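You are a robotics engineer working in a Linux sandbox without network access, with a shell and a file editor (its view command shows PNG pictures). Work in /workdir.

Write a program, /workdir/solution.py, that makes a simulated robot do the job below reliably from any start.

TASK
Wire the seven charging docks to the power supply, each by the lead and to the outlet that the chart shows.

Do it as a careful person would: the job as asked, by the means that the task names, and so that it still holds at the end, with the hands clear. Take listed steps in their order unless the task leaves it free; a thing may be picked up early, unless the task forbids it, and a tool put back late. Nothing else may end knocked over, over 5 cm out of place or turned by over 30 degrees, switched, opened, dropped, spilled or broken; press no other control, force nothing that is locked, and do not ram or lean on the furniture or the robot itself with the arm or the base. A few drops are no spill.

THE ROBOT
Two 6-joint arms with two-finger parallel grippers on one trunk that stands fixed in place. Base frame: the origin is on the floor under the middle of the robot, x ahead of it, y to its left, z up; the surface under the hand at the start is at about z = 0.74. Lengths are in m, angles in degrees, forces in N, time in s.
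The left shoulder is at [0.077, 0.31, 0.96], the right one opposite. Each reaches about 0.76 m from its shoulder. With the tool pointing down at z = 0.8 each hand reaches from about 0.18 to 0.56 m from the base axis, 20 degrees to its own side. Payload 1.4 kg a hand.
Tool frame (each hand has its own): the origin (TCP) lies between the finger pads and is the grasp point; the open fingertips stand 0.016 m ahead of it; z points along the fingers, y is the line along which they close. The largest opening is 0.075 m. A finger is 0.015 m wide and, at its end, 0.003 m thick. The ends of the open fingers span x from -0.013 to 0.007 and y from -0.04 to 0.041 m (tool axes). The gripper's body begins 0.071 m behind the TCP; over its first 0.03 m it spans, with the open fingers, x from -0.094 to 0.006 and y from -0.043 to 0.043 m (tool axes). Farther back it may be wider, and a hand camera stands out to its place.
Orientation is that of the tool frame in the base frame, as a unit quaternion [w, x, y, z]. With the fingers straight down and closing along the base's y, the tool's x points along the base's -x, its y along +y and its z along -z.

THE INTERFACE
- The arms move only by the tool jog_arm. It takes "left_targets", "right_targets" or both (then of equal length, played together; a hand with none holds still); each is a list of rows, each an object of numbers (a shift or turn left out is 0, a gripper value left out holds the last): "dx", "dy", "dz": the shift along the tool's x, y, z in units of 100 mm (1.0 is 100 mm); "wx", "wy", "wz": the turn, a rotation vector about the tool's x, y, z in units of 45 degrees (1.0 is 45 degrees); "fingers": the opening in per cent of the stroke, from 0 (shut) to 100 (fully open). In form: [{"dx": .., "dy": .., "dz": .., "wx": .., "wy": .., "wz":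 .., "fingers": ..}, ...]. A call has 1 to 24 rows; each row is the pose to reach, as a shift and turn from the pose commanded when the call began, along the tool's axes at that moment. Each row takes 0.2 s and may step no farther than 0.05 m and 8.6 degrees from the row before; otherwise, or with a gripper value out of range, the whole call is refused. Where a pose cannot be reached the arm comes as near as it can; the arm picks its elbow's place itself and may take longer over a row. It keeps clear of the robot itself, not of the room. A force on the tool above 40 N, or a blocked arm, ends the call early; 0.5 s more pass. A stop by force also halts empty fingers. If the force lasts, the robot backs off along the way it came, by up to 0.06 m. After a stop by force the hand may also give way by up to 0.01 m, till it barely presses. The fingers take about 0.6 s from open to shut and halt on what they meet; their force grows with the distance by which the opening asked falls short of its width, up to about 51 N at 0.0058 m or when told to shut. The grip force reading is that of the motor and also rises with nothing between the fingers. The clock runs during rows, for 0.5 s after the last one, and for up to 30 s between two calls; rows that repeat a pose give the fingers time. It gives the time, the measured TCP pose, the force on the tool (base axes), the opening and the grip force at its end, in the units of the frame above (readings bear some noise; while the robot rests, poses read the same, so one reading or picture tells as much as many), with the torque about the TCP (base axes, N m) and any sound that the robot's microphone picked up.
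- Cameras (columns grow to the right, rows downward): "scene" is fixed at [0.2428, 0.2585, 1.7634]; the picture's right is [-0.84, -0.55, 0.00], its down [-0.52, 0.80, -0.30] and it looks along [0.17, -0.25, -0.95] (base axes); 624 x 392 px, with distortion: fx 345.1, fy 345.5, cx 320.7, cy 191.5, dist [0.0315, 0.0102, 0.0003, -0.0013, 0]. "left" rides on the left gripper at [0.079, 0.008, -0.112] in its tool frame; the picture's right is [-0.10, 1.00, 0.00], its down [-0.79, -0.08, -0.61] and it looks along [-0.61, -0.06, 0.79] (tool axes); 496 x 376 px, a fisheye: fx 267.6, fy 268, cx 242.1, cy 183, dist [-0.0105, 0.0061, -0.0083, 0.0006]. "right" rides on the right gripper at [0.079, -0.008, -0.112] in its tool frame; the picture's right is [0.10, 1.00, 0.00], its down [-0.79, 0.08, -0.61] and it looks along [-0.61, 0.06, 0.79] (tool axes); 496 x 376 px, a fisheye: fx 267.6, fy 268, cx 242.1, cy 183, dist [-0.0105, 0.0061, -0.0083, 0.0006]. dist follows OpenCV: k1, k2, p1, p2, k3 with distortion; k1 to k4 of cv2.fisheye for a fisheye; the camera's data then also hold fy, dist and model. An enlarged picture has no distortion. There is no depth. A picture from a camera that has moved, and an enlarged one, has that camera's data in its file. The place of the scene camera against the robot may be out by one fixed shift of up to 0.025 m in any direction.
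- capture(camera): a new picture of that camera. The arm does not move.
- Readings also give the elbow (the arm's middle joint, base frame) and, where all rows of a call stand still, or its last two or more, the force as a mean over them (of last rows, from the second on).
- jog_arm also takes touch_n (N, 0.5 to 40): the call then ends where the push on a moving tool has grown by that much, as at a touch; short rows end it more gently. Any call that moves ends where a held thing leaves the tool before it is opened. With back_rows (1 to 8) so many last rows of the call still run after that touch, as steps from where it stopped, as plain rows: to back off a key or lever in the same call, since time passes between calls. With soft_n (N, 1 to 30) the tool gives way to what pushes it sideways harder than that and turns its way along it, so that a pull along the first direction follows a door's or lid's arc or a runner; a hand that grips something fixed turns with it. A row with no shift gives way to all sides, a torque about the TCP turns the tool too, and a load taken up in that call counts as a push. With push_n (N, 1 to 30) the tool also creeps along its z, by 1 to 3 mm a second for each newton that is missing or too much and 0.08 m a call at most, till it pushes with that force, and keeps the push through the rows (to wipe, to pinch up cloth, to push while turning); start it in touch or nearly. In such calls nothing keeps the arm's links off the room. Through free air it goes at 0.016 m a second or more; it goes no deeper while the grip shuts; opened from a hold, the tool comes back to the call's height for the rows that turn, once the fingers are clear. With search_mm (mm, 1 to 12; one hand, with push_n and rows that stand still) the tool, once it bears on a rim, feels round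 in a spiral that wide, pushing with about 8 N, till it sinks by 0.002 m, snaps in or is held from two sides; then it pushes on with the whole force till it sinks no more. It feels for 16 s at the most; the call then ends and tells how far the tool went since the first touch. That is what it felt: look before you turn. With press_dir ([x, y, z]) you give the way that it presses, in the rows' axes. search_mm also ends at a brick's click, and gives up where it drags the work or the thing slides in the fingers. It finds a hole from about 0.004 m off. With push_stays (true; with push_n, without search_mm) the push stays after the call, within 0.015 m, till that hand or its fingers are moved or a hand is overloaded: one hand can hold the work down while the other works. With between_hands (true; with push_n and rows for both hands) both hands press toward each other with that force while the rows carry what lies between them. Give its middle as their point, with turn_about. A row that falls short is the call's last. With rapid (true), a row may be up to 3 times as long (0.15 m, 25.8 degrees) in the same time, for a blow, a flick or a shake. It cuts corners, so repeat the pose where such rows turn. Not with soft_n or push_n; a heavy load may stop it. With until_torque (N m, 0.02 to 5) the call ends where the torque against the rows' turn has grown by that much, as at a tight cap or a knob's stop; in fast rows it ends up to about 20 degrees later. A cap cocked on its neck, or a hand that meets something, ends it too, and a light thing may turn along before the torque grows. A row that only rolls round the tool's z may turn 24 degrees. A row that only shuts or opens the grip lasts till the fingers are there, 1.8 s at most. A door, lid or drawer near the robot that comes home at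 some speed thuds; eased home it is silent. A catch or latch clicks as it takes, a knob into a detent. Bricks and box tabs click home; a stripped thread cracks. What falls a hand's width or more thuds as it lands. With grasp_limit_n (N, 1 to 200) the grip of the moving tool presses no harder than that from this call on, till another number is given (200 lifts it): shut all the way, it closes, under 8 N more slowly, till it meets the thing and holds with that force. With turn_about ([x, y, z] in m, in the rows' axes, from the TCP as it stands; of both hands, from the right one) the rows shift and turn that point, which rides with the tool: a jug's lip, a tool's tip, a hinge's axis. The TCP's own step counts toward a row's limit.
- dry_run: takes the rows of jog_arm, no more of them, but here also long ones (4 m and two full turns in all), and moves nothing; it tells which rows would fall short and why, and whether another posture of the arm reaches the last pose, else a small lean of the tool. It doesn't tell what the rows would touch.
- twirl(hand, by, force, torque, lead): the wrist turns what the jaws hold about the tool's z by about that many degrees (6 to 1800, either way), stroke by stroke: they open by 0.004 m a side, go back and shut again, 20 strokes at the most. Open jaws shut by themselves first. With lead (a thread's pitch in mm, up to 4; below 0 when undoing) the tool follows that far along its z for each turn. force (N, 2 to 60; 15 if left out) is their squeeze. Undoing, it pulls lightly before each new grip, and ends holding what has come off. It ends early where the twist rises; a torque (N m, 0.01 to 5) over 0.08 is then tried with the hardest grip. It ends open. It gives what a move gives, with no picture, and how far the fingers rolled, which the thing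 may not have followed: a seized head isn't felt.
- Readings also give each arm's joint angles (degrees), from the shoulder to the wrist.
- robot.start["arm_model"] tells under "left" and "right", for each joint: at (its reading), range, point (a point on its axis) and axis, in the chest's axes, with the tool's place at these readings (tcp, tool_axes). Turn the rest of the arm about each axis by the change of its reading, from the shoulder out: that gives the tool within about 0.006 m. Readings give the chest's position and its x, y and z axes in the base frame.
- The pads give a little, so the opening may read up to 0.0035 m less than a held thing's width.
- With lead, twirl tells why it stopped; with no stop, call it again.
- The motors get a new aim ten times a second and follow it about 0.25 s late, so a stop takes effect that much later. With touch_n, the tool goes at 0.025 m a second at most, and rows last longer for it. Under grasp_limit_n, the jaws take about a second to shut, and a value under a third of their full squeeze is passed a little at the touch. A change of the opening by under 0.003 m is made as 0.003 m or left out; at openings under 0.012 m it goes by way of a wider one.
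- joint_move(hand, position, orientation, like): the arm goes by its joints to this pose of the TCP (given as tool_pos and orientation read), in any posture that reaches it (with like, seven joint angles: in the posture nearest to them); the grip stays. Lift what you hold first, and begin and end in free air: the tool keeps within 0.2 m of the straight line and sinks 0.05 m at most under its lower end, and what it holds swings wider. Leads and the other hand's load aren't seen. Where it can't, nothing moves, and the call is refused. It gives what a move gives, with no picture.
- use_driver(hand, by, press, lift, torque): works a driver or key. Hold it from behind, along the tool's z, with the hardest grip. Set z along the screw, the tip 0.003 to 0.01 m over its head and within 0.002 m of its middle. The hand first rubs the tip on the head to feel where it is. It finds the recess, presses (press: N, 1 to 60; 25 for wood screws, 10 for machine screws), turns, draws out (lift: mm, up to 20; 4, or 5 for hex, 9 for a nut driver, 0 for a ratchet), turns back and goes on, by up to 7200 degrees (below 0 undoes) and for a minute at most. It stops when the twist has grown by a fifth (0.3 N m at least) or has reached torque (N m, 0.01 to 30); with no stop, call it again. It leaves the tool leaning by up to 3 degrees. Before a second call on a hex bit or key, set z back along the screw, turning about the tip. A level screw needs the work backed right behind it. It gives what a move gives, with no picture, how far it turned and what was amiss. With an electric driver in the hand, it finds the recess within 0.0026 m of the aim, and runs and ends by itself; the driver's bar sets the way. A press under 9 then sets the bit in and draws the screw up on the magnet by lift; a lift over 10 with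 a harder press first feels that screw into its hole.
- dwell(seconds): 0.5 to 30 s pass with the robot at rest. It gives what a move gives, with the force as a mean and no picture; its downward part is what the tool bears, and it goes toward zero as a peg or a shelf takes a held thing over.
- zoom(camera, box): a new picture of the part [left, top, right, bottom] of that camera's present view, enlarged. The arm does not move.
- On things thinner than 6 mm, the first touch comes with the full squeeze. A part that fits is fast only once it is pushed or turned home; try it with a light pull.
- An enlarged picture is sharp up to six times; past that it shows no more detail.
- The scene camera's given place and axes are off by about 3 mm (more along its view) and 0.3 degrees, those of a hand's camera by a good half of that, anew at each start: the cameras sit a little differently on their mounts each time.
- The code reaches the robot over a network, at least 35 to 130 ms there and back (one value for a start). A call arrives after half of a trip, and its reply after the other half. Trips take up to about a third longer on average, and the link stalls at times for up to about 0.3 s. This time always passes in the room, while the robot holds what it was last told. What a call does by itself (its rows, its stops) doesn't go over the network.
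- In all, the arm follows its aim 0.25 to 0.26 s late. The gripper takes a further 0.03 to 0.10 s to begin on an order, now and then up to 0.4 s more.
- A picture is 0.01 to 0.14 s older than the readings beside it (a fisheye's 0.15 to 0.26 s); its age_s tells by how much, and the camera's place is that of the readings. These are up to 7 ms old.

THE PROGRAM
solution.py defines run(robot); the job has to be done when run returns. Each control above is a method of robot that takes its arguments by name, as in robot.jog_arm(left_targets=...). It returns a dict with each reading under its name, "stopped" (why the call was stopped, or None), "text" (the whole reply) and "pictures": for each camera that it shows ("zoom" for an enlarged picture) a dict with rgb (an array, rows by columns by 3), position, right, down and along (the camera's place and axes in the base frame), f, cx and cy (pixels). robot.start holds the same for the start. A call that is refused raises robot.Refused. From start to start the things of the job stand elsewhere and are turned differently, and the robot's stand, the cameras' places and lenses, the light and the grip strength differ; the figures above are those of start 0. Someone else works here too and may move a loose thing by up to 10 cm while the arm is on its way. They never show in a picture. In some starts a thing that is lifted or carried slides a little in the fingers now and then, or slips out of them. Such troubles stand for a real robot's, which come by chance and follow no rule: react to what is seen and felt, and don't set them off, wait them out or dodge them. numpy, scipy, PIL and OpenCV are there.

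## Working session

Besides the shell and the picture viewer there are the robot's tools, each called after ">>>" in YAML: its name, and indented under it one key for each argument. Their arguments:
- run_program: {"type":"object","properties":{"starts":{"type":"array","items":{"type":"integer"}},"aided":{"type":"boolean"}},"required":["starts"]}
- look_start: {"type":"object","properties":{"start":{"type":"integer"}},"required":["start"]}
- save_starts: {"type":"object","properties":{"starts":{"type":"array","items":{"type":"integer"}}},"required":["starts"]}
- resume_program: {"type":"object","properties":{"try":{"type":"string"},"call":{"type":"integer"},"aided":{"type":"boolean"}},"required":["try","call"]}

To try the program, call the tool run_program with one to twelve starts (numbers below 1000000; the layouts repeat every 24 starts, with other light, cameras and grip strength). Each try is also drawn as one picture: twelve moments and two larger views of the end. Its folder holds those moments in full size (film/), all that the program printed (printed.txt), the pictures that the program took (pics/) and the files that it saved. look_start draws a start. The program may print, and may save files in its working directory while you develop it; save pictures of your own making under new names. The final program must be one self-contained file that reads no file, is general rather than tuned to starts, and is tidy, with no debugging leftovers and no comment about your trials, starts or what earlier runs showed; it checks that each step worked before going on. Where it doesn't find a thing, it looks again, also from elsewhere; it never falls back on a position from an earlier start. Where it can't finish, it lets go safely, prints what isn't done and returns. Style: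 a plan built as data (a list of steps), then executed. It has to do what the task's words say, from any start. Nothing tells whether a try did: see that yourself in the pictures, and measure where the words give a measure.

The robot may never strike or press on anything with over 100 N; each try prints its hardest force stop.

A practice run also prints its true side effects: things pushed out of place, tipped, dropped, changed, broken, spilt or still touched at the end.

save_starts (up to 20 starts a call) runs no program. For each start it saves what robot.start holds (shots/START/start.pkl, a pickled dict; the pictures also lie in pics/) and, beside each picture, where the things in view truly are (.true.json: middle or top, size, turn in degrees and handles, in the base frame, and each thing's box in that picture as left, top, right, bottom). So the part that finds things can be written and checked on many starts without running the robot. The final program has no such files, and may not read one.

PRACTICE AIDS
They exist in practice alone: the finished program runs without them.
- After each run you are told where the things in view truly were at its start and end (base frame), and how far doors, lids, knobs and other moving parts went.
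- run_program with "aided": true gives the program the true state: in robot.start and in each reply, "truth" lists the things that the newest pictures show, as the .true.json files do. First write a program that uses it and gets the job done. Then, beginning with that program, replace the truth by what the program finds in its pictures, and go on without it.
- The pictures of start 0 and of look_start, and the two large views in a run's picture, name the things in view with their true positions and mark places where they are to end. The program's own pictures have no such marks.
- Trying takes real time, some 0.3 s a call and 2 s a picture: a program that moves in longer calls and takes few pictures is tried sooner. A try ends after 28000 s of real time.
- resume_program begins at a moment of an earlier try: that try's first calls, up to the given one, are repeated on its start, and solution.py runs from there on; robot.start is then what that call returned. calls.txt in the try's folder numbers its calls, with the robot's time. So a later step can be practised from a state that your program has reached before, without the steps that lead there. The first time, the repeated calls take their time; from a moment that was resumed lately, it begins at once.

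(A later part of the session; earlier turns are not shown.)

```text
[c690 v136] shortfalls {'battery dock': [-0.0, -0.1], 'mister dock': [0.2, 0.0], 'outlet 1': [0.0, -0.0], 'outlet 2': [-0.1, -0.0], 'outlet 3': [-0.1, -0.1], 'outlet 4': [0.1, 0.4], 'outlet 5': [-0.1, -0.1], 'outlet 6': [-0.4, 0.1], 'outlet 7': [0.1, -0.0], 'pager dock': [-0.0], 'radio dock': [0.2, 0.3], 'scanner dock': [0.0, -0.1], 'scrubber dock': [0.0, 0.2], 'torch dock': [-0.2]} set()
[c690 v136] ===== finish ()
real time 1425 in calls 1345

start 133: the program ran to its end; ended at 1401 s after 902 calls; force stops 0; side effects: none; picture: runs/023_start133/film.png
truly, at the start (base frame, m): red lead middle [0.262, 0.175, 0.744]; red plug middle [0.367, 0.234, 0.747], turned 107.0 degrees; red plug middle [0.374, 0.19, 0.747], turned 109.0 degrees; blue lead middle [0.369, 0.21, 0.745]; blue plug middle [0.483, 0.188, 0.747], turned 68.0 degrees; blue plug middle [0.465, 0.146, 0.747], turned 68.0 degrees; yellow lead middle [0.293, 0.113, 0.746]; yellow plug middle [0.394, 0.068, 0.748], turned -108.0 degrees; yellow plug middle [0.37, 0.028, 0.747], turned -140.0 degrees; green lead middle [0.346, 0.03, 0.743]; green plug middle [0.461, 0.007, 0.747], turned 68.0 degrees; green plug middle [0.443, -0.036, 0.747], turned 67.0 degrees; white lead middle [0.34, -0.077, 0.743]; white plug middle [0.457, -0.093, 0.747], turned 71.0 degrees; white plug middle [0.442, -0.136, 0.747], turned 71.0 degrees; orange lead middle [0.317, -0.215, 0.743]
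truly, at the end (base frame, m): red lead middle [0.421, 0.114, 0.767]; red plug middle [0.556, 0.11, 0.819], turned 90.0 degrees; red plug middle [0.481, 0.05, 0.764], turned 90.0 degrees; blue lead middle [0.431, -0.007, 0.781]; blue plug middle [0.556, -0.07, 0.819], turned 90.0 degrees; blue plug middle [0.481, -0.03, 0.764], turned 90.0 degrees; yellow lead middle [0.436, -0.07, 0.762]; yellow plug middle [0.481, -0.189, 0.764], turned 88.0 degrees; yellow plug middle [0.433, 0.016, 0.75], turned -180.0 degrees; green lead middle [0.473, 0.065, 0.791]; green plug middle [0.48, 0.011, 0.763], turned 88.0 degrees; green plug middle [0.555, 0.199, 0.819], turned 92.0 degrees; white lead middle [0.441, 0.013, 0.772]; white plug middle [0.48, -0.069, 0.763], turned 88.0 degrees; white plug middle [0.556, 0.02, 0.819], turned 90.0 degrees; orange lead middle [0.424, -0.266, 0.767]
48 (-61.6 70.6 -17.7 h117.6 p-2.5) 1 place (-55.9 -18.6 -22.7 h13.6 p0.0) hold (5.7 0.0 -9.4 h0.0 p27.0)
[c829 v169] tug yellow (-140.0 -20.0 -17.5 h0.0 p0.0)
[c832 v170] cable 0.0 0.0
[c832 v170] TROUBLE the yellow cable is no longer where it was
[c836 v170] ===== connect ('mister dock',)
[c838 v171] survey right 65 yellow(-45.6 56.8 -17.0 h-41.1 p3.0)
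[c840 v172] crossing 50
[c840 v172] choice tug left 0.67 (-61.2 70.0 -17.8 h118.2 p-6.1) 1 place (-80.6 -13.4 -22.7 h-32.6 p0.0) hold (7.3 0.0 -9.9 h0.0 p10.0)
[c841 v172] tug yellow (-95.0 -30.0 -17.5 h-30.0 p0.0)
[c844 v173] cable 0.0 0.0
[c844 v173] TROUBLE the yellow cable is no longer where it was
[c857 v177] shortfalls {'battery dock': [-0.0, 0.1], 'outlet 1': [-0.0, 0.1], 'outlet 2': [0.0, 0.2], 'outlet 3': [-0.2, -0.2], 'outlet 4': [-0.1, 0.1], 'outlet 5': [-0.1, -0.2], 'outlet 6': [0.1, 0.1], 'outlet 7': [-0.1, -0.1], 'pager dock': [-0.1], 'radio dock': [-0.8, -0.4], 'scanner dock': [0.1, 0.3], 'scrubber dock': [0.3, 0.4], 'torch dock': [0.5]} {'mister dock'}
[c857 v177] ===== connect ('mister dock',)
[c859 v178] survey right 57 yellow(-62.4 74.4 -18.4 h129.1 p1.7)
[c861 v179] crossing 50
[c861 v179] choice tug left 0.71 (-61.9 69.4 -18.0 h117.7 p-1.8) 1 place (-67.9 -21.4 -22.7 h6.2 p0.0) hold (7.3 0.0 -9.9 h0.0 p10.0)
[c862 v179] tug yellow (-80.0 -30.0 -17.5 h0.0 p0.0)
[c865 v180] cable 0.0 0.0
[c865 v180] TROUBLE the yellow cable is no longer where it was
[c869 v180] ===== connect ('mister dock',)
[c872 v181] survey right 74 yellow(-62.7 73.2 -18.6 h128.7 p1.9)
[c874 v182] crossing 50
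[c874 v182] choice insert right 0.93 (-61.8 70.0 -17.9 h117.3 p-3.5) 1 place (-61.8 70.0 -17.9 h117.3 p-3.5) hold (14.0 0.0 -14.5 h0.0 p0.0)
[c878 v183] hover (-66.8 74.2 -16.6 h117.4 p-2.4) 0.53 (-63.2 69.8 -12.3 h115.8 p-4.0) 0.27 (-67.0 75.8 -6.1 h118.5 p-3.5) 0.24
[c886 v183] down 7.3 [1.83 0.29 6.19]
[c887 v183] grip 0.0
[c887 v183] TROUBLE the fingers missed the yellow plug
[c901 v187] shortfalls {'battery dock': [-0.2, -0.0], 'outlet 1': [-0.1, 0.1], 'outlet 2': [0.3, 0.7], 'outlet 3': [-0.4, -0.3], 'outlet 4': [0.2, 0.5], 'outlet 5': [-0.2, -0.1], 'outlet 6': [-0.0, 0.1], 'outlet 7': [0.0, 0.0], 'pager dock': [-0.1], 'radio dock': [-0.7, -0.1], 'scanner dock': [-0.1, 0.1], 'scrubber dock': [0.2, 0.2], 'torch dock': [0.4]} {'mister dock'}
[c901 v187] TROUBLE these may not be right: mister dock
not done: check_all - these may not be right: mister dock
[c901 v187] ===== finish ()
real time 2006 in calls 1880

start 131: the program ran to its end; ended at 1297 s after 873 calls; force stops 0; side effects: none; picture: runs/023_start131/film.png
truly, at the start (base frame, m): red lead middle [0.405, 0.141, 0.743]; red plug middle [0.509, 0.2, 0.747], turned 108.0 degrees; red plug middle [0.519, 0.154, 0.747], turned 110.0 degrees; blue lead middle [0.302, 0.125, 0.744]; blue plug middle [0.415, 0.154, 0.748], turned 89.0 degrees; blue plug middle [0.419, 0.107, 0.748], turned 93.0 degrees; yellow lead middle [0.289, 0.001, 0.744]; yellow plug middle [0.402, 0.033, 0.747], turned 94.0 degrees; yellow plug middle [0.406, -0.013, 0.747], turned 95.0 degrees; green lead middle [0.355, 0.024, 0.743]; green plug middle [0.47, 0.049, 0.747], turned 91.0 degrees; green plug middle [0.471, 0.003, 0.747], turned 91.0 degrees; white lead middle [0.285, -0.166, 0.743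]; white plug middle [0.396, -0.126, 0.747], turned 99.0 degrees; white plug middle [0.403, -0.171, 0.747], turned 99.0 degrees; orange lead middle [0.284, -0.321, 0.743]
truly, at the end (base frame, m): red lead middle [0.424, 0.118, 0.768]; red plug middle [0.556, 0.11, 0.819], turned 90.0 degrees; red plug middle [0.481, 0.05, 0.764], turned 90.0 degrees; blue lead middle [0.452, -0.104, 0.79]; blue plug middle [0.481, -0.03, 0.764], turned 90.0 degrees; blue plug middle [0.556, -0.07, 0.819], turned 90.0 degrees; yellow lead middle [0.426, -0.133, 0.771]; yellow plug middle [0.556, -0.16, 0.819], turned 90.0 degrees; yellow plug middle [0.481, -0.19, 0.764], turned 90.0 degrees; green lead middle [0.421, 0.127, 0.771]; green plug middle [0.556, 0.2, 0.819], turned 90.0 degrees; green plug middle [0.481, 0.01, 0.764], turned 90.0 degrees; white lead middle [0.433, 0.013, 0.773]; white plug middle [0.481, -0.07, 0.764], turned 90.0 degrees; white plug middle [0.556, 0.02, 0.819], turned 90.0 degrees; orange lead middle [0.424, -0.265, 0.767]
ck',)
[c812 v161] survey left 188 blue(-122.1 194.4 -18.5 h72.0 p-1.1)
[c814 v162] crossing 25
[c814 v162] choice tug left 0.29 (-116.4 194.4 -19.6 h73.8 p-1.4) 1 place (-132.1 131.9 -22.7 h77.3 p0.0) hold (5.7 0.0 -9.4 h0.0 p27.0)
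[c814 v162] tug blue (-155.0 130.0 -17.5 h60.0 p0.0)
[c817 v163] cable 2.0 0.7
[c821 v163] down 3.1 [ 1.77 -1.41  3.37]
[c822 v163] grip 0.0021
[c823 v163]   haul (-138.5 101.0 -13.5 h78.0 p-25.9) strain 0.7 0.0021
[c824 v163]   haul (-160.0 116.2 5.3 h60.1 p-27.0) strain 0.1 0.0021
[c825 v163]   haul (-183.7 76.6 -16.7 h60.0 p-27.0) strain 0.2 0.0021
[c832 v164] survey right 130 blue(-155.3 140.2 -18.8 h100.2 p0.6)
[c835 v165] crossing 0
[c835 v165] choice insert right 0.00 (-155.1 136.3 -20.6 h99.3 p1.9) 1 place (-155.1 136.3 -20.6 h99.3 p1.9) hold (11.0 0.0 -11.0 h0.0 p0.0)
[c839 v166] hover (-154.9 145.6 -16.6 h100.3 p1.6) 1.00 (-154.4 143.5 -15.3 h100.3 p0.2) 1.00 (-153.8 140.3 -13.3 h100.4 p-1.8) 1.00 (-154.6 144.4 -15.9 h100.3 p0.7) 1.00
[c841 v166] down 0.0 [ 0.15 -0.53  0.02]
[c842 v166] grip 0.0133
[c844 v167] held (9.7 -0.1 -11.2 h-0.1 p0.2) 0.85 heel [-6.91  0.1  -5.65] expected [-8.56  0.   -5.69] w 0.0133
[c844 v167] fit True draped False
[c845 v167]   haul (-148.7 90.5 78.9 h100.3 p0.6) strain 0.1 0.0133
[c846 v167]   haul (-90.8 63.4 79.6 h67.0 p0.2) strain 0.2 0.0133
[c847 v167]   haul (-35.2 32.0 80.6 h33.8 p-0.3) strain 0.3 0.0133
[c848 v167]   haul (19.2 0.9 81.6 h0.1 p-0.1) strain 0.3 0.0133
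[c849 v167]   haul (19.9 0.1 55.5 h0.2 p-0.5) strain 0.5 0.0133
[c852 v169] held (9.3 -0.2 -11.1 h0.0 p0.1) 0.82 heel [-6.55  0.18 -5.78] expected [-6.89  0.11 -5.65] w 0.0133
[c852 v169] socket True [ 0.   -0.33  0.5 ] tip [-12.77  -0.58   0.12] bias [-0.04 -0.03 -0.26 -0.23  0.1   0.05] elbow 75
[c854 v169] near [-4.31  0.02  0.01]
[c855 v169] poke [ 3.94 -0.89 -3.2 ]
[c856 v169]   push (4, 4) [ 6.09 -0.04  0.24] 0.0133 
[c857 v169]   push (8, 11, 11) [ 9.85 -0.87  1.37] 0.0133 
[c858 v169]   push (11, 15, 18, 20, 20) [19.26 -1.86  2.81] 0.0133 snap
[c862 v169] ===== check_all ()
[c872 v173] shortfalls {'battery dock': [-0.1, -0.1], 'mister dock': [0.0, -0.1], 'outlet 1': [0.1, 0.2], 'outlet 2': [-0.2, 0.0], 'outlet 3': [-0.1, 0.1], 'outlet 4': [-0.0, -0.2], 'outlet 5': [-0.1, 0.1], 'outlet 6': [-0.3, 0.1], 'outlet 7': [0.1, -0.0], 'pager dock': [0.0], 'radio dock': [-0.3, -0.4], 'scanner dock': [0.4, 0.3], 'scrubber dock': [0.2, 0.3], 'torch dock': [0.1]} set()
[c872 v173] ===== finish ()
real time 1816 in calls 1706

start 134: the program ran to its end; ended at 1760 s after 1126 calls; force stops 0; side effects: none; picture: runs/023_start134/film.png
truly, at the start (base frame, m): red lead middle [0.242, 0.188, 0.744]; red plug middle [0.325, 0.272, 0.747], turned 126.0 degrees; red plug middle [0.346, 0.238, 0.748], turned 124.0 degrees; blue lead middle [0.406, 0.281, 0.743]; blue plug middle [0.513, 0.232, 0.747], turned 54.0 degrees; blue plug middle [0.486, 0.195, 0.747], turned 54.0 degrees; yellow lead middle [0.344, 0.141, 0.743]; yellow plug middle [0.445, 0.094, 0.747], turned 48.0 degrees; yellow plug middle [0.426, 0.051, 0.747], turned 52.0 degrees; green lead middle [0.272, -0.009, 0.743]; green plug middle [0.389, -0.003, 0.747], turned 82.0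 degrees; green plug middle [0.382, -0.048, 0.747], turned 82.0 degrees; white lead middle [0.356, -0.151, 0.743]; white plug middle [0.459, -0.092, 0.747], turned 109.0 degrees; white plug middle [0.472, -0.136, 0.747], turned 110.0 degrees; orange lead middle [0.283, -0.201, 0.745]
truly, at the end (base frame, m): red lead middle [0.42, 0.153, 0.766]; red plug middle [0.555, 0.16, 0.818], turned 89.0 degrees; red plug middle [0.48, 0.1, 0.764], turned 89.0 degrees; blue lead middle [0.424, -0.04, 0.775]; blue plug middle [0.556, -0.02, 0.819], turned -90.0 degrees; blue plug middle [0.481, 0.02, 0.764], turned -90.0 degrees; yellow lead middle [0.438, -0.113, 0.801]; yellow plug middle [0.481, -0.14, 0.764], turned 90.0 degrees; yellow plug middle [0.556, -0.11, 0.819], turned 90.0 degrees; green lead middle [0.442, 0.172, 0.772]; green plug middle [0.481, 0.06, 0.764], turned 90.0 degrees; green plug middle [0.555, 0.25, 0.818], turned 90.0 degrees; white lead middle [0.436, 0.065, 0.768]; white plug middle [0.481, -0.02, 0.764], turned 90.0 degrees; white plug middle [0.556, 0.07, 0.819], turned 90.0 degrees; orange lead middle [0.424, -0.215, 0.768]
97] poke [ 5.82 -1.21 -1.09]
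[c1070 v197]   push (4, 4) [ 7.86 -0.16  0.59] 0.0131 
[c1071 v197]   push (8, 11, 11) [13.09 -1.01  1.43] 0.0131 
[c1072 v197]   stop: stopped in row 5 (right hand): the arm was blocked; the commanded pose is now the measured one
[c1072 v197]   push (11, 15, 18, 20, 20) [13.41 -0.19  1.34] 0.0131 
[c1074 v197]   stop: stopped in row 8 (right hand): the arm was blocked; the commanded pose is now the measured one
[c1074 v197]   push (12, 18, 23, 26, 26) [17.17 -0.14  0.95] 0.0131 snap
[c1078 v197] ===== check_all ()
[c1089 v201] shortfalls {'battery dock': [-0.0, -0.1], 'mister dock': [0.1, -0.0], 'outlet 1': [0.3, 0.4], 'outlet 2': [-0.3, -0.2], 'outlet 3': [-0.2, -0.1], 'outlet 4': [0.0, -0.1], 'outlet 5': [-0.1, 0.1], 'outlet 6': [0.0, 0.2], 'outlet 7': [-0.0, -0.1], 'pager dock': [-0.0], 'radio dock': [-0.5, -0.1], 'scanner dock': [0.1, 0.1], 'scrubber dock': [-0.0, 0.1], 'torch dock': [0.9]} set()
[c1089 v201] ===== reseat ('torch dock', np.float64(0.0009282860684641583))
[c1097 v203] hover (60.7 269.0 53.3 h2.7 p0.3) 1.00 (55.5 269.3 57.0 h2.2 p-3.3) 0.72 (57.1 269.6 66.1 h-0.3 p0.6) 0.25
[c1101 v203] down 0.2 [-0.08 -1.02  0.21]
[c1102 v203] grip 0.0133
[c1103 v203]   push (4, 4) [11.34 -0.04 -0.77] 0.0133 
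[c1104 v203]   stop: stopped in row 3 (left hand): the arm was blocked; the commanded pose is now the measured one
[c1104 v203]   push (8, 11, 11) [11.02 -0.27 -1.24] 0.0133 
[c1106 v203]   stop: stopped in row 7 (left hand): the arm was blocked; the commanded pose is now the measured one
[c1106 v203]   push (11, 15, 18, 20, 20) [12.69  0.1  -0.45] 0.0133 
[c1108 v203]   stop: stopped in row 9 (left hand): the arm was blocked; the commanded pose is now the measured one
[c1108 v203]   push (12, 18, 23, 26, 26) [12.91  0.11 -0.05] 0.0133 
[c1110 v203]   push (0, 0) [10.25 -0.44 -0.61] 0.0133 
[c1111 v203]   stop: stopped in row 10 (left hand): the arm was blocked; the commanded pose is now the measured one
[c1111 v203]   push (10, 18, 24, 28, 31, 31) [14.06  0.1   1.23] 0.0133 
[c1125 v207] shortfalls {'battery dock': [-0.0, -0.1], 'mister dock': [0.1, -0.1], 'outlet 1': [0.3, 0.4], 'outlet 2': [-0.3, -0.1], 'outlet 3': [-0.2, -0.1], 'outlet 4': [0.0, -0.2], 'outlet 5': [-0.1, 0.1], 'outlet 6': [-0.1, 0.2], 'outlet 7': [0.0, -0.1], 'pager dock': [-0.1], 'radio dock': [-0.4, -0.1], 'scanner dock': [0.2, 0.1], 'scrubber dock': [0.0, 0.2], 'torch dock': [0.3]} set()
[c1125 v207] ===== finish ()
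real time 2394 in calls 2264

start 142: the program ran to its end; ended at 1034 s after 706 calls; force stops 0; side effects: none; picture: runs/023_start142/film.png
truly, at the start (base frame, m): red lead middle [0.395, 0.156, 0.743]; red plug middle [0.497, 0.215, 0.747], turned 108.0 degrees; red plug middle [0.512, 0.171, 0.747], turned 108.0 degrees; blue lead middle [0.28, 0.086, 0.744]; blue plug middle [0.383, 0.142, 0.748], turned 107.0 degrees; blue plug middle [0.396, 0.097, 0.747], turned 107.0 degrees; yellow lead middle [0.349, 0.072, 0.748]; yellow plug middle [0.465, 0.08, 0.747], turned 82.0 degrees; yellow plug middle [0.458, 0.035, 0.747], turned 81.0 degrees; green lead middle [0.307, -0.013, 0.743]; green plug middle [0.422, -0.038, 0.747], turned 67.0 degrees; green plug middle [0.404, -0.08, 0.747], turned 67.0 degrees; white lead middle [0.335, -0.205, 0.743]; white plug middle [0.428, -0.133, 0.747], turned 117.0 degrees; white plug middle [0.448, -0.174, 0.747], turned 117.0 degrees; orange lead middle [0.396, -0.329, 0.744]
truly, at the end (base frame, m): red lead middle [0.42, 0.112, 0.768]; red plug middle [0.556, 0.11, 0.819], turned 90.0 degrees; red plug middle [0.481, 0.05, 0.764], turned 90.0 degrees; blue lead middle [0.43, -0.094, 0.79]; blue plug middle [0.556, -0.07, 0.819], turned 90.0 degrees; blue plug middle [0.481, -0.03, 0.764], turned 90.0 degrees; yellow lead middle [0.421, -0.141, 0.774]; yellow plug middle [0.556, -0.16, 0.819], turned 90.0 degrees; yellow plug middle [0.481, -0.19, 0.764], turned 90.0 degrees; green lead middle [0.436, 0.124, 0.777]; green plug middle [0.481, 0.01, 0.764], turned 90.0 degrees; green plug middle [0.556, 0.2, 0.819], turned 90.0 degrees; white lead middle [0.434, 0.015, 0.771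]; white plug middle [0.481, -0.07, 0.764], turned 89.0 degrees; white plug middle [0.556, 0.02, 0.819], turned 90.0 degrees; orange lead middle [0.423, -0.266, 0.767]
manded pose is now the measured one
[c652 v130]   push (11, 15, 18, 20, 20) [11.54  0.58  0.87] 0.0132 
[c654 v130]   stop: stopped in row 9 (right hand): the arm was blocked; the commanded pose is now the measured one
[c654 v130]   push (12, 18, 23, 26, 26) [17.4  -0.19  2.19] 0.0132 snap
[c658 v130] ===== connect ('scrubber dock',)
[c662 v131] survey left 179 blue(-127.7 178.4 -19.4 h-7.6 p-6.3)
[c664 v132] crossing 0
[c664 v132] choice insert right 0.00 (-123.9 179.2 -19.8 h-8.5 p-1.2) 1 place (-123.9 179.2 -19.8 h-8.5 p-1.2) hold (11.0 0.0 -11.0 h0.0 p0.0)
[c668 v133] hover (-124.7 180.2 -16.8 h-8.3 p1.0) 1.00 (-127.4 180.5 -14.8 h-8.1 p-1.1) 1.00 (-131.5 180.9 -11.8 h-7.9 p-4.1) 0.98 (-126.6 180.4 -15.4 h-8.2 p-0.4) 1.00
[c670 v133] down 1.0 [-0.93 -0.12  1.02]
[c671 v133] grip 0.0134
[c673 v134] held (12.2 0.0 -11.3 h0.2 p1.8) 0.88 heel [-9.62 -0.   -5.24] expected [-8.77  0.   -4.92] w 0.0134
[c673 v134] fit True draped False
[c674 v134]   haul (-167.2 181.5 78.3 h-8.4 p0.4) strain 0.1 0.0134
[c675 v134]   haul (-120.6 137.5 80.7 h-6.5 p0.1) strain 0.3 0.0134
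[c676 v134]   haul (-74.5 91.1 80.1 h-4.2 p-0.7) strain 0.1 0.0134
[c677 v134]   haul (-28.1 47.1 79.5 h-2.1 p-1.3) strain 0.2 0.0134
[c678 v134]   haul (14.1 -0.7 82.0 h-0.5 p-2.0) strain 0.3 0.0134
[c679 v134]   haul (17.5 -0.4 57.7 h-0.2 p-1.9) strain 0.7 0.0134
[c682 v136] held (11.7 -0.1 -11.1 h0.1 p1.4) 0.84 heel [-8.99  0.09 -5.54] expected [-9.61  0.01 -5.24] w 0.0134
[c682 v136] socket True [ 0.   -0.2   0.16] tip [-13.38  -0.18  -0.77] bias [-0.07 -0.02 -0.31 -0.17  0.01  0.01] elbow 69
[c685 v136] near [-5.58  0.12 -0.23]
[c686 v136] poke [5.55 0.43 0.08]
[c687 v136]   push (4, 4) [7.61 0.34 0.76] 0.0134 
[c688 v136]   push (8, 11, 11) [12.01  0.34  1.58] 0.0134 
[c689 v136]   push (11, 15, 18, 20, 20) [17.51 -0.15  2.81] 0.0134 
[c690 v136]   stop: stopped in row 8 (right hand): the arm was blocked; the commanded pose is now the measured one
[c690 v136]   push (12, 18, 23, 26, 26) [17.52 -0.31  2.09] 0.0134 snap
[c694 v136] ===== check_all ()
[c705 v140] shortfalls {'battery dock': [-0.1, -0.0], 'mister dock': [0.1, 0.1], 'outlet 1': [0.0, 0.1], 'outlet 2': [-0.2, -0.1], 'outlet 3': [-0.0, 0.1], 'outlet 4': [0.0, -0.1], 'outlet 5': [-0.0, 0.1], 'outlet 6': [-0.3, 0.0], 'outlet 7': [0.1, -0.0], 'pager dock': [-0.1], 'radio dock': [-0.3, -0.3], 'scanner dock': [0.4, 0.3], 'scrubber dock': [-0.0, 0.2], 'torch dock': [0.1]} set()
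[c705 v140] ===== finish ()
real time 1565 in calls 1482
```

```bash
cd /workdir; dev/sum.sh 023
```

```text
## 023_start121 MODE B
 back:blue@18+put+put+put back:yellow@31+put o1@36~. radio@42~. back:blue@48 back:yellow@49 o2@50. torch@56+put. back:blue@66 back:yellow@67 o4@68. scanner@74~... back:purple@82+put+put o6@91. pager@97. o5@103. battery@109. o7@115. mister@121. o3@127. scrubber@133. check_all:@139
## 023_start123 MODE B
 back:blue@19+put+put back:yellow@28+put o1@33~. radio@39~. back:blue@45 back:yellow@46 o2@47. torch@53. back:blue@59 back:yellow@60 o4@61... scanner@69~. back:purple@75+put o6@80. pager@86. o5@92. battery@98. o7@104+put. mister@114. o3@120. scrubber@126. check_all:@132
## 023_start127 MODE B
 back:blue@19 back:yellow@20+put+put+put+put o1@36~.. radio@43~. back:blue@49 back:yellow@50 o2@51. torch@57. back:blue@63 back:yellow@64 o4@65. scanner@71. back:purple@77+put o6@82. pager@88. o5@94. battery@100. o7@106. mister@112+put[v119 fingers missed yellow] mister@119+tug[v122 fingers do not have yellow cable alone] mister@122+tug+put+put. o3@139[v145 fingers missed blue] o3@145+DRAW. scrubber@151+tug. check_all:@160
## 023_start128 MODE B
 back:blue@19+put+put+put back:yellow@32+put o1@37~. radio@43~. back:blue@49+tug+tug+put+put back:yellow@63 o2@64.. torch@71+put. back:blue@81+put+tug+tug+tug back:yellow@94 o4@95. scanner@101~. back:purple@107+put+put o6@116. pager@122. o5@128. battery@134. o7@140. mister@146. o3@152. scrubber@158+tug. check_all:@167
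## 023_start129 MODE B
 back:blue@19+put back:yellow@24 o1@25~. radio@31~. back:blue@37 back:yellow@38 o2@39. torch@45+put. back:blue@55 back:yellow@56 o4@57. scanner@63~. back:purple@69+put+put o6@78. pager@84. o5@90. battery@96. o7@102. mister@108. o3@114. scrubber@120+tug. check_all:@129
## 023_start130 MODE B
 back:blue@19+put back:yellow@24 o1@25~. radio@31. back:blue@37 back:yellow@38 o2@39. torch@45. back:blue@51 back:yellow@52 o4@53. scanner@59~. back:purple@65+put+put o6@74. pager@80. o5@86+DRAW. battery@92. o7@98. mister@104. o3@110.....[v120 blue does not go into outlet 3] o3@120.....[v131 blue does not go into outlet 3] o3@131. scrubber@138+tug. check_all:@147
## 023_start131 MODE B
 back:blue@19+put+put+put back:yellow@32+tug+put o1@40~. radio@46~. back:blue@52+put back:yellow@57 o2@58. torch@64+tug+tug+tug+put. back:blue@85 back:yellow@86 o4@87. scanner@93~. back:purple@99+put+put+put+put o6@115. pager@121. o5@127. battery@133. o7@139. mister@145+tug. o3@154. scrubber@160+tug. check_all:@169
## 023_start133 MODE B
 back:blue@19+put+put back:yellow@28+put o1@33+DRAW. radio@39~. back:blue@45 back:yellow@46 o2@47. torch@53. back:blue@59 back:yellow@60+put o4@65. scanner@71. back:purple@77+put+put o6@86. pager@92. o5@98+DRAW. battery@104. o7@110+tug[v113 yellow cable is no longer where it was] o7@113+tug[v116 yellow cable is no longer where it was] o7@116. mister@122[v125 yellow is no longer where it was] mister@125[v128 yellow is no longer where it was] mister@128+tug[v131 yellow cable is no longer where it was] mister@131+tug[v134 yellow cable is no longer where it was] mister@134[v137 yellow is no longer where it was]
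  not done: connect mister dock - the yellow plug is no longer where it was o3@137~. scrubber@143+put~. check_all:@153 mister@157[v160 yellow is no longer where it was] mister@160+tug[v163 yellow cable is no longer where it was] mister@167+tug[v170 yellow cable is no longer where it was] mister@170+tug[v173 yellow cable is no longer where it was] mister@177+tug[v180 yellow cable is no longer where it was] mister@180[v183 fingers missed yellow][v187 these may not be right: mister dock]
  not done: check_all - these may not be right: mister dock
## 023_start134 MODE B
 back:blue@19+put+put back:yellow@28+put+put o1@37~. radio@43~. back:blue@49+put+put+tug+tug back:yellow@63+tug o2@67. torch@73. back:blue@79+tug+put back:yellow@87+tug[v90 fingers do not have yellow cable alone] back:yellow@90+put o4@95. scanner@101+put. back:purple@111+put+put+put+wide+put o6@127. pager@133. o5@139+tug. battery@148. o7@154+tug[v157 fingers do not have yellow cable alone] o7@157+tug+DRAW+put+tug[v167 yellow cable is no longer where it was] o7@167+tug. mister@176. o3@182+tug. scrubber@191. check_all:@197 reseat:torch np.flo@201
## 023_start139 MODE B
 back:blue@19+put+put back:yellow@28+put o1@33~. radio@39~. back:blue@45 back:yellow@46 o2@47. torch@53. back:blue@59+put+put back:yellow@68 o4@69. scanner@75~. back:purple@81+put o6@86. pager@92. o5@98+DRAW. battery@104. o7@110. mister@116. o3@122. scrubber@128+tug[v131 fingers do not have blue cable alone] scrubber@131+tug[v134 blue lead is snagged] scrubber@134+tug[v137 fingers do not have blue cable alone] scrubber@137+tug[v140 blue lead is snagged] scrubber@140+tug[v143 blue cable is no longer where it was]
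  not done: connect scrubber dock - the blue cable is no longer where it was check_all:@143 reseat:o3 np.float6@147 scanner@149[v152 fingers missed white] scanner@152~. scrubber@158+tug[v164 blue is no longer where it was] scrubber@164+tug+tug[v170 blue cable is no longer where it was] radio@174+tug[v181 red is no longer where it was] radio@181.....[v191 red does not go into radio dock] scrubber@191[v194 blue is no longer where it was] scrubber@194[v198 blue sits badly in fingers] o2@202+put+tug+put+put+put[v222 green lead is snagged] o2@222+put+put.[v236 green did not snap into outlet 2] radio@236+put+put. scrubber@251.
## 023_start140 MODE B
 back:blue@18 back:yellow@19+put o1@24~. radio@30~. back:blue@36 back:yellow@37 o2@38+put. torch@48+put+put. back:blue@62 back:yellow@63 o4@64. scanner@70~. back:purple@76+put o6@81. pager@87. o5@93. battery@99. o7@105. mister@111. o3@117. scrubber@123+tug. check_all:@132
## 023_start142 MODE B
 back:blue@19+tug+put back:yellow@27+put+put o1@36~. radio@42~. back:blue@48 back:yellow@49 o2@50. torch@56. back:blue@62 back:yellow@63 o4@64. scanner@70~. back:purple@76+put o6@81. pager@87. o5@93. battery@99. o7@105. mister@111+tug+put. o3@124. scrubber@130. check_all:@136
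```

View /workdir/runs/023_start133/film.png

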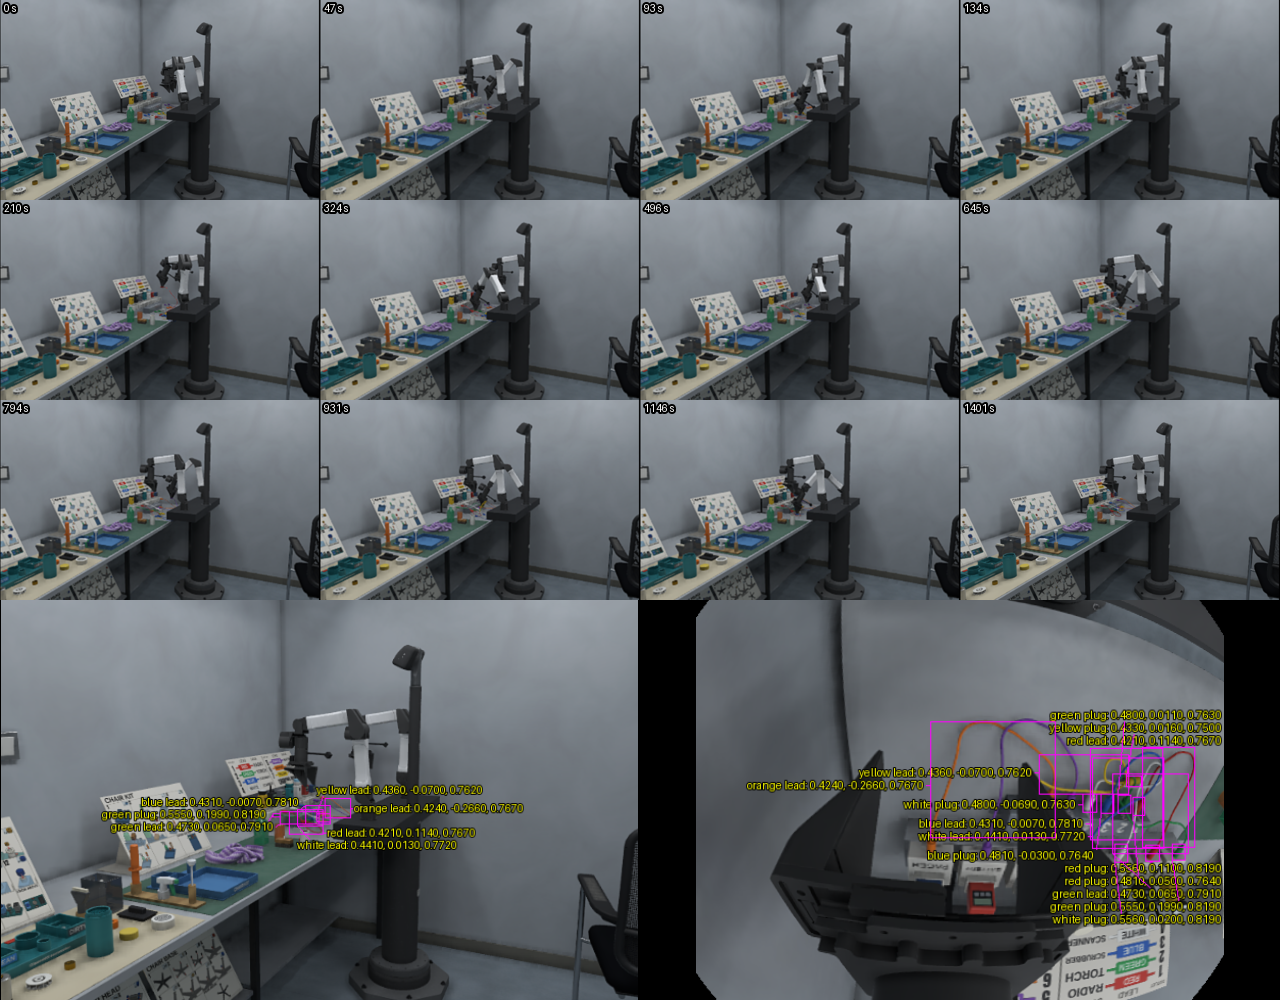

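```bash
cd /workdir; cat dev/seg.sh dev/vw.py; dev/seg.sh 023_start133 96 137 190 | grep -v "haul\|push\|stop:" 
```

```text
#!/bin/bash
# seg.sh run from to : printed lines between view numbers
awk -v a=$2 -v b=$3 '{ if (match($0,/ v-?[0-9]+\]/)) { v=substr($0,RSTART+2,RLENGTH-3)+0; if (v>=a && v<=b) print } }' /workdir/runs/$1/printed.txt | grep -v "stop: stopped in row . (.* hand): the arm was blocked;" | sed 's/  */ /g' | cut -c1-${4:-170}
exec(open('/workdir/dev/off.py').read())
ims=[]
for a in sys.argv[2:]:
    if 'start' in a: r=Run(a); continue
    im=cv2.imread(r.files[int(a)])[::-1,::-1].copy()
    cv2.putText(im,r.dir.split('/')[-1]+' v'+a+' '+r.views[int(a)]['tag'].split('/')[-1],(5,15),0,0.5,(0,255,255),1); ims.append(im)
mont(ims,'/workdir/v/a.png',int(sys.argv[1]),rot=False)
[c463 v96] held (11.6 -0.0 -11.2 h-0.3 p1.9) 0.91 heel [-9. -0.01 -5.4 ] expected [-8.52 0. -5.37] w 0.0135
[c463 v96] fit True draped False
[c471 v98] held (12.3 -0.1 -10.7 h-0.3 p2.2) 0.94 heel [-9.77 0.05 -5.76] expected [-8.99 0.02 -5.42] w 0.0135
[c471 v98] socket True [-0. 1.34 0.16] tip [-14.24 -1.88 -0.9 ] bias [-0.14 0.12 -0.37 -0.06 0.04 -0.27] elbow 93
[c476 v98] near [-4.17 -0.5 -0.24]
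[c477 v98] poke [ 4.56 -0.43 -0.63]
[c486 v98] ===== connect ('outlet 5',)
[c488 v99] survey right -341 purple(-114.5 -302.6 -19.4 h0.4 p-6.4) purple(-142.8 -381.9 -19.7 h-15.6 p-5.5)
[c490 v100] crossing 0
[c490 v100] choice insert right 0.00 (-109.6 -300.8 -19.8 h-0.8 p-1.9) 1 place (-109.6 -300.8 -19.8 h-0.8 p-1.9) hold (11.0 0.0 -11.0 h0.0 p0.0)
[c493 v101] hover (-108.0 -300.9 -17.9 h-1.0 p0.4) 1.00 (-111.5 -301.0 -15.6 h-0.9 p-1.9) 1.00 (-118.9 -301.6 -10.8 h0.3 p-5.1) 0.65 (-109.0 -300.9 -17.2 h-1.0 p-0.1) 1.00
[c498 v101] down -0.2 [-3.66 1.72 -0.2 ]
[c499 v101] grip 0.0135
[c501 v102] held (13.7 -0.1 -10.6 h-0.2 p2.6) 0.86 heel [-11.13 0.05 -5.73] expected [-10.57 0. -6.04] w 0.0135
[c501 v102] fit True draped False
[c501 v102] draw out [-120. -210.]
[c525 v104] held (13.8 -0.1 -10.6 h-0.1 p3.0) 0.9 heel [-11.31 0.07 -5.68] expected [-11.16 0.07 -5.74] w 0.0135
[c525 v104] socket True [ 0. -0.21 -0.15] tip [-12.13 2.18 0.98] bias [-0.02 0.24 -0.07 -0.2 0.01 0.01] elbow 104
[c528 v104] near [-5.84 -0.02 -0.06]
[c529 v104] poke [ 4.26 -0.2 -0.42]
[c536 v104] ===== connect ('battery dock',)
[c538 v105] survey right -210 purple(-90.2 -267.6 -19.2 h-38.9 p-6.8)
[c540 v106] crossing 0
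[c540 v106] choice insert right 0.00 (-86.7 -270.2 -19.9 h-41.7 p-2.1) 1 place (-86.7 -270.2 -19.9 h-41.7 p-2.1) hold (11.0 0.0 -11.0 h0.0 p0.0)
[c543 v107] hover (-84.5 -269.9 -17.9 h-41.6 p0.2) 1.00 (-86.7 -268.2 -15.9 h-41.5 p-1.8) 1.00 (-91.2 -264.6 -11.8 h-41.1 p-5.6) 0.78 (-85.1 -269.4 -17.3 h-41.6 p-0.2) 1.00
[c546 v107] down 0.4 [-1.41 0.63 0.43]
[c547 v107] grip 0.0135
[c549 v108] held (10.4 -0.1 -11.6 h-0.1 p2.3) 0.88 heel [-7.76 0.11 -4.91] expected [-8.92 0. -5.22] w 0.0135
[c549 v108] fit True draped False
[c557 v110] held (10.0 -0.1 -11.6 h-0.2 p2.3) 0.88 heel [-7.42 0.07 -4.99] expected [-7.76 0.1 -4.91] w 0.0135
[c557 v110] socket True [ 0. -0.59 -0.48] tip [-13.48 1.6 -0.09] bias [-0.05 0.29 -0.5 0.04 0.09 -0.02] elbow 91
[c559 v110] near [-3.68 -0.01 -0.39]
[c560 v110] poke [ 4.43 -0.35 0.53]
[c567 v110] ===== connect ('outlet 7',)
[c569 v111] survey right 125 yellow(-139.3 123.3 -19.2 h-21.4 p-5.1)
[c571 v112] crossing 105
[c571 v112] choice tug left 0.49 (-135.7 123.5 -18.1 h-22.8 p-1.0) 1 place (-132.8 219.8 -22.7 h-89.5 p0.0) hold (5.7 0.0 -9.4 h0.0 p27.0)
[c572 v112] tug yellow (-80.0 170.0 -17.5 h0.0 p0.0)
[c576 v113] cable -3.0 0.32
[c576 v113] TROUBLE the yellow cable is no longer where it was
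[c580 v113] ===== connect ('outlet 7',)
[c583 v114] survey right 124 yellow(-138.3 124.8 -19.3 h-21.2 p-5.1)
[c585 v115] crossing 110
[c585 v115] choice tug left 0.56 (-134.8 123.3 -18.2 h-22.9 p-1.0) 1 place (-132.0 222.4 -22.7 h-89.4 p0.0) hold (7.3 0.0 -9.9 h0.0 p10.0)
[c586 v115] tug yellow (-80.0 170.0 -17.5 h0.0 p0.0)
[c589 v116] cable 0.0 0.0
[c589 v116] TROUBLE the yellow cable is no longer where it was
[c593 v116] ===== connect ('outlet 7',)
[c596 v117] survey right 125 yellow(-138.6 124.6 -19.0 h-21.4 p-4.5)
[c598 v118] crossing 0
[c598 v118] choice insert right 0.00 (-135.1 122.2 -18.7 h-23.0 p-1.0) 1 place (-135.1 122.2 -18.7 h-23.0 p-1.0) hold (11.0 0.0 -11.0 h0.0 p0.0)
[c601 v119] hover (-133.3 122.8 -15.8 h-22.8 p0.4) 0.87 (-136.0 123.7 -13.9 h-22.6 p-1.4) 0.87 (-141.0 125.6 -9.9 h-21.8 p-3.1) 0.48
[c606 v119] down 0.5 [-1.78 -2.9 0.52]
[c607 v119] grip 0.0135
[c609 v120] held (10.8 -0.1 -11.2 h-0.4 p0.8) 0.97 heel [-8.11 -0.01 -5.52] expected [-8.41 0. -5.35] w 0.0135
[c609 v120] fit True draped False
[c620 v122] held (10.4 -0.1 -11.0 h-0.3 p0.5) 0.97 heel [-7.61 0.06 -5.78] expected [-8.1 -0.01 -5.52] w 0.0135
[c620 v122] socket True [-0. -0.87 -0.73] tip [-11.57 1.44 2.18] bias [ 0.04 -0.15 -0.19 0.02 0.24 0.13] elbow 116
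[c623 v122] near [-5.24 0.53 0.41]
[c624 v122] poke [ 4.07 -0.05 -0.66]
[c633 v122] ===== connect ('mister dock',)
[c635 v123] survey right 125 yellow(-65.7 58.5 -18.1 h147.1 p8.9)
[c637 v124] crossing 0
[c637 v124] choice insert right 0.24 (-66.4 56.6 -17.2 h118.3 p3.6) 1 place (-66.4 56.6 -17.2 h118.3 p3.6) hold (13.9 0.0 -12.7 h0.0 p8.0)
[c641 v125] hover (-65.1 58.9 -16.9 h117.9 p3.6) 0.11 (-70.2 61.5 -10.1 h116.8 p4.2) 0.04 (-70.8 62.4 -4.4 h119.0 p4.0) 0.09
[c641 v125] TROUBLE the yellow plug is no longer where it was
[c642 v125] ===== connect ('mister dock',)
[c644 v126] survey right 92 yellow(-64.8 65.3 -18.7 h132.4 p6.7)
[c646 v127] crossing 0
[c646 v127] choice insert right 0.19 (-69.1 60.5 -16.3 h95.7 p3.2) 1 place (-69.1 60.5 -16.3 h95.7 p3.2) hold (11.0 0.0 -14.5 h0.0 p0.0)
[c650 v128] hover (-71.7 59.1 -16.6 h98.9 p3.2) 0.24 (-73.0 63.6 -9.7 h97.5 p3.9) 0.33 (-73.2 62.5 -5.0 h98.4 p3.7) 0.29
[c650 v128] TROUBLE the yellow plug is no longer where it was
[c651 v128] ===== connect ('mister dock',)
[c653 v129] survey right 95 yellow(-64.3 68.1 -18.6 h104.1 p-1.3)
[c655 v130] crossing 0
[c655 v130] choice tug right 0.29 (-71.4 64.5 -15.1 h72.4 p2.8) 1 place (-108.2 16.8 -22.7 h37.2 p0.0) hold (5.7 0.0 -9.4 h0.0 p27.0)
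[c655 v130] tug yellow (-155.0 10.0 -17.5 h30.0 p0.0)
[c658 v131] cable 0.0 0.0
[c658 v131] TROUBLE the yellow cable is no longer where it was
[c662 v131] ===== connect ('mister dock',)
[c664 v132] survey right 96 yellow(-62.7 70.5 -18.6 h121.5 p5.3)
[c666 v133] crossing 0
[c666 v133] choice tug right 0.37 (-64.6 66.2 -15.0 h93.3 p-3.7) 1 place (-56.4 -2.6 -22.7 h96.8 p0.0) hold (5.7 0.0 -9.4 h0.0 p27.0)
[c666 v133] tug yellow (-155.0 0.0 -17.5 h90.0 p0.0)
[c670 v134] cable 0.0 0.0
[c670 v134] TROUBLE the yellow cable is no longer where it was
[c674 v134] ===== connect ('mister dock',)
[c676 v135] survey right 98 yellow(-60.7 70.1 -18.0 h118.4 p3.5)
[c678 v136] crossing 0
[c678 v136] choice insert right 0.23 (-65.0 66.3 -15.3 h92.2 p-4.3) 1 place (-65.0 66.3 -15.3 h92.2 p-4.3) hold (14.0 0.0 -14.5 h0.0 p0.0)
[c682 v137] hover (-63.6 64.1 -15.6 h92.0 p-4.8) 0.14 (-66.7 67.9 -9.5 h92.7 p-4.5) 0.11 (-71.7 75.5 -2.5 h90.7 p-4.5) 0.20
[c682 v137] TROUBLE the yellow plug is no longer where it was
[c683 v137] ===== connect ('outlet 3',)
```

```bash
cd /workdir; python3 dev/vw.py 3 023_start133 61 66 72 111 112 113 117 118 123
```

```text
(no output)
```

View /workdir/v/a.png

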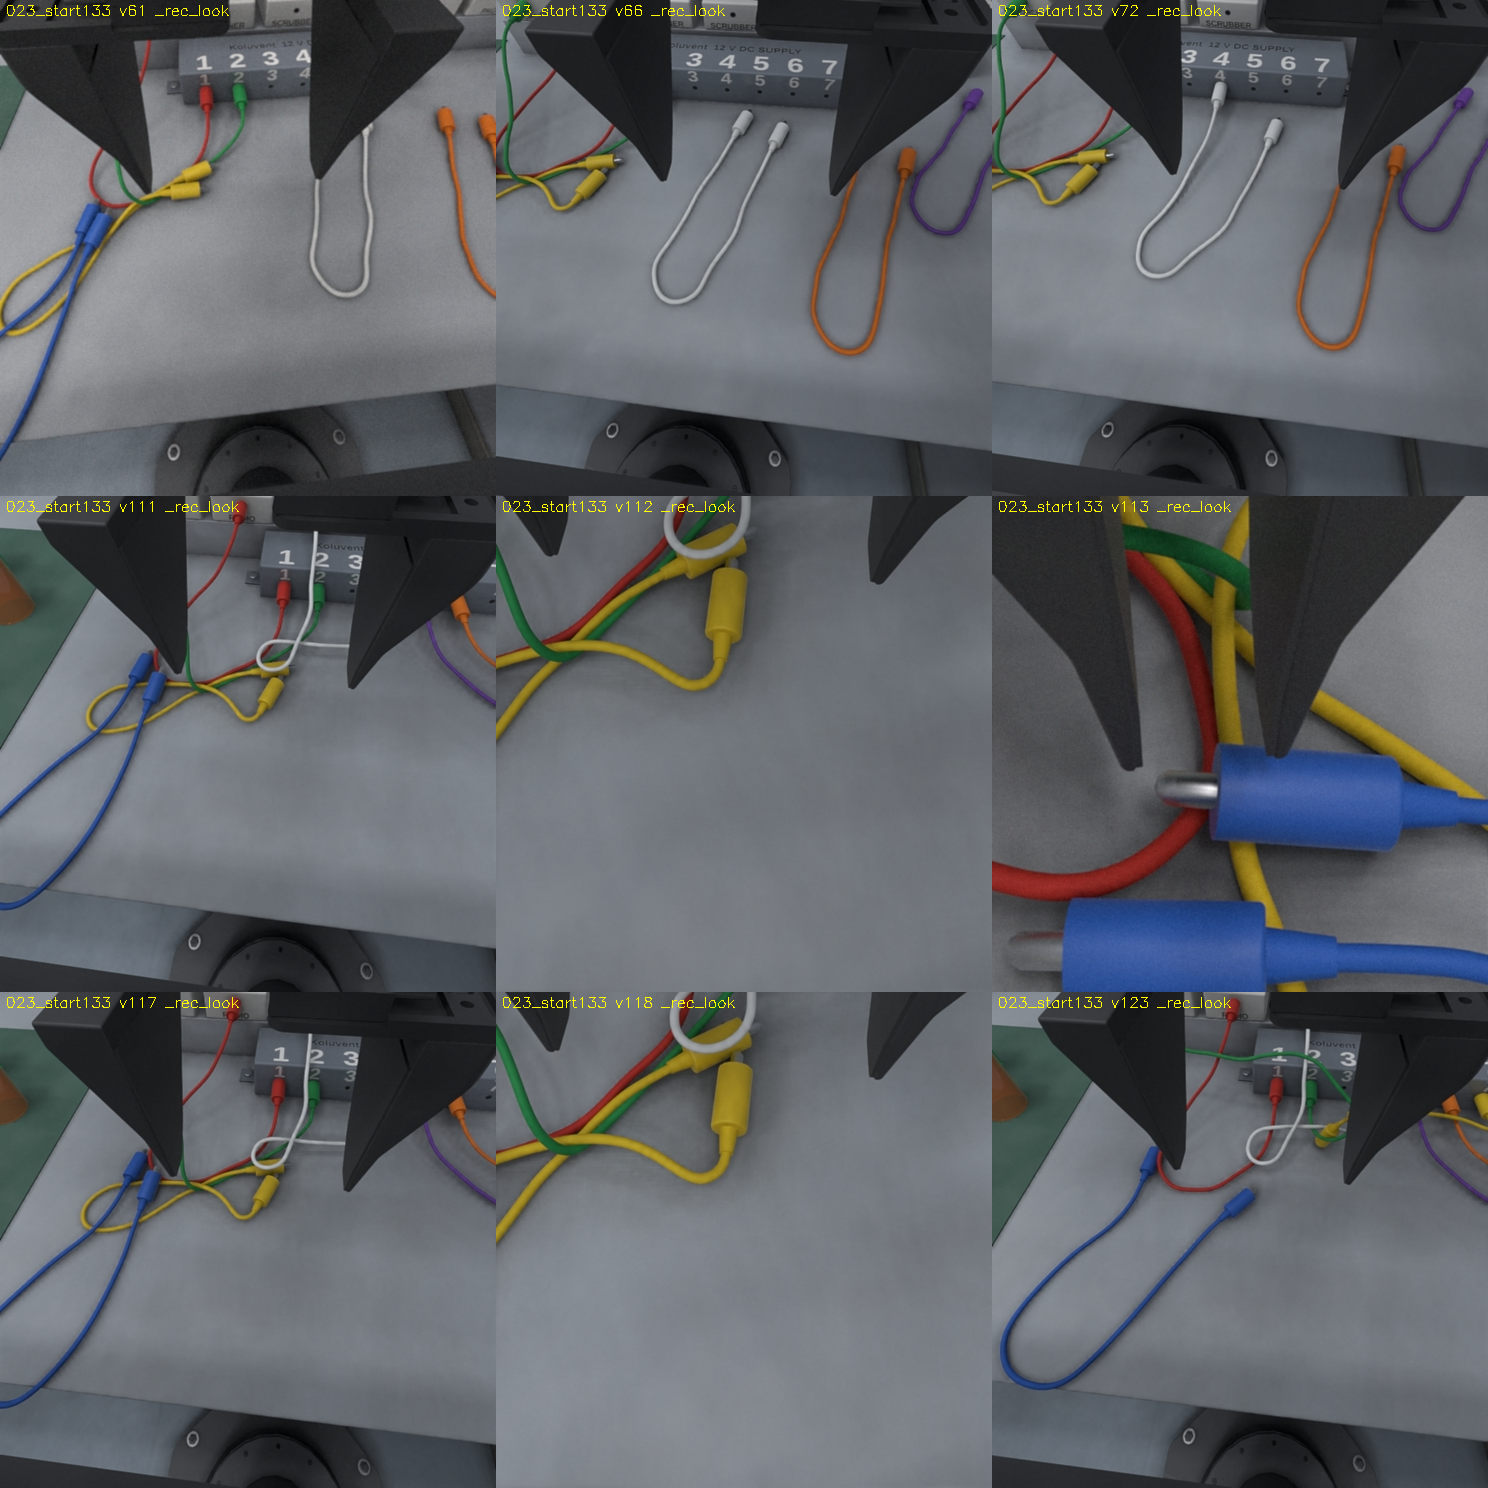

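```bash
cd /workdir; python3 dev/vw.py 3 023_start133 124 125 128 131 137 158 159 160 183; cp v/a.png v/b.png; python3 dev/vw.py 3 023_start133 20 29 34 40 46 47 48 54 60
```

```text
(no output)
```

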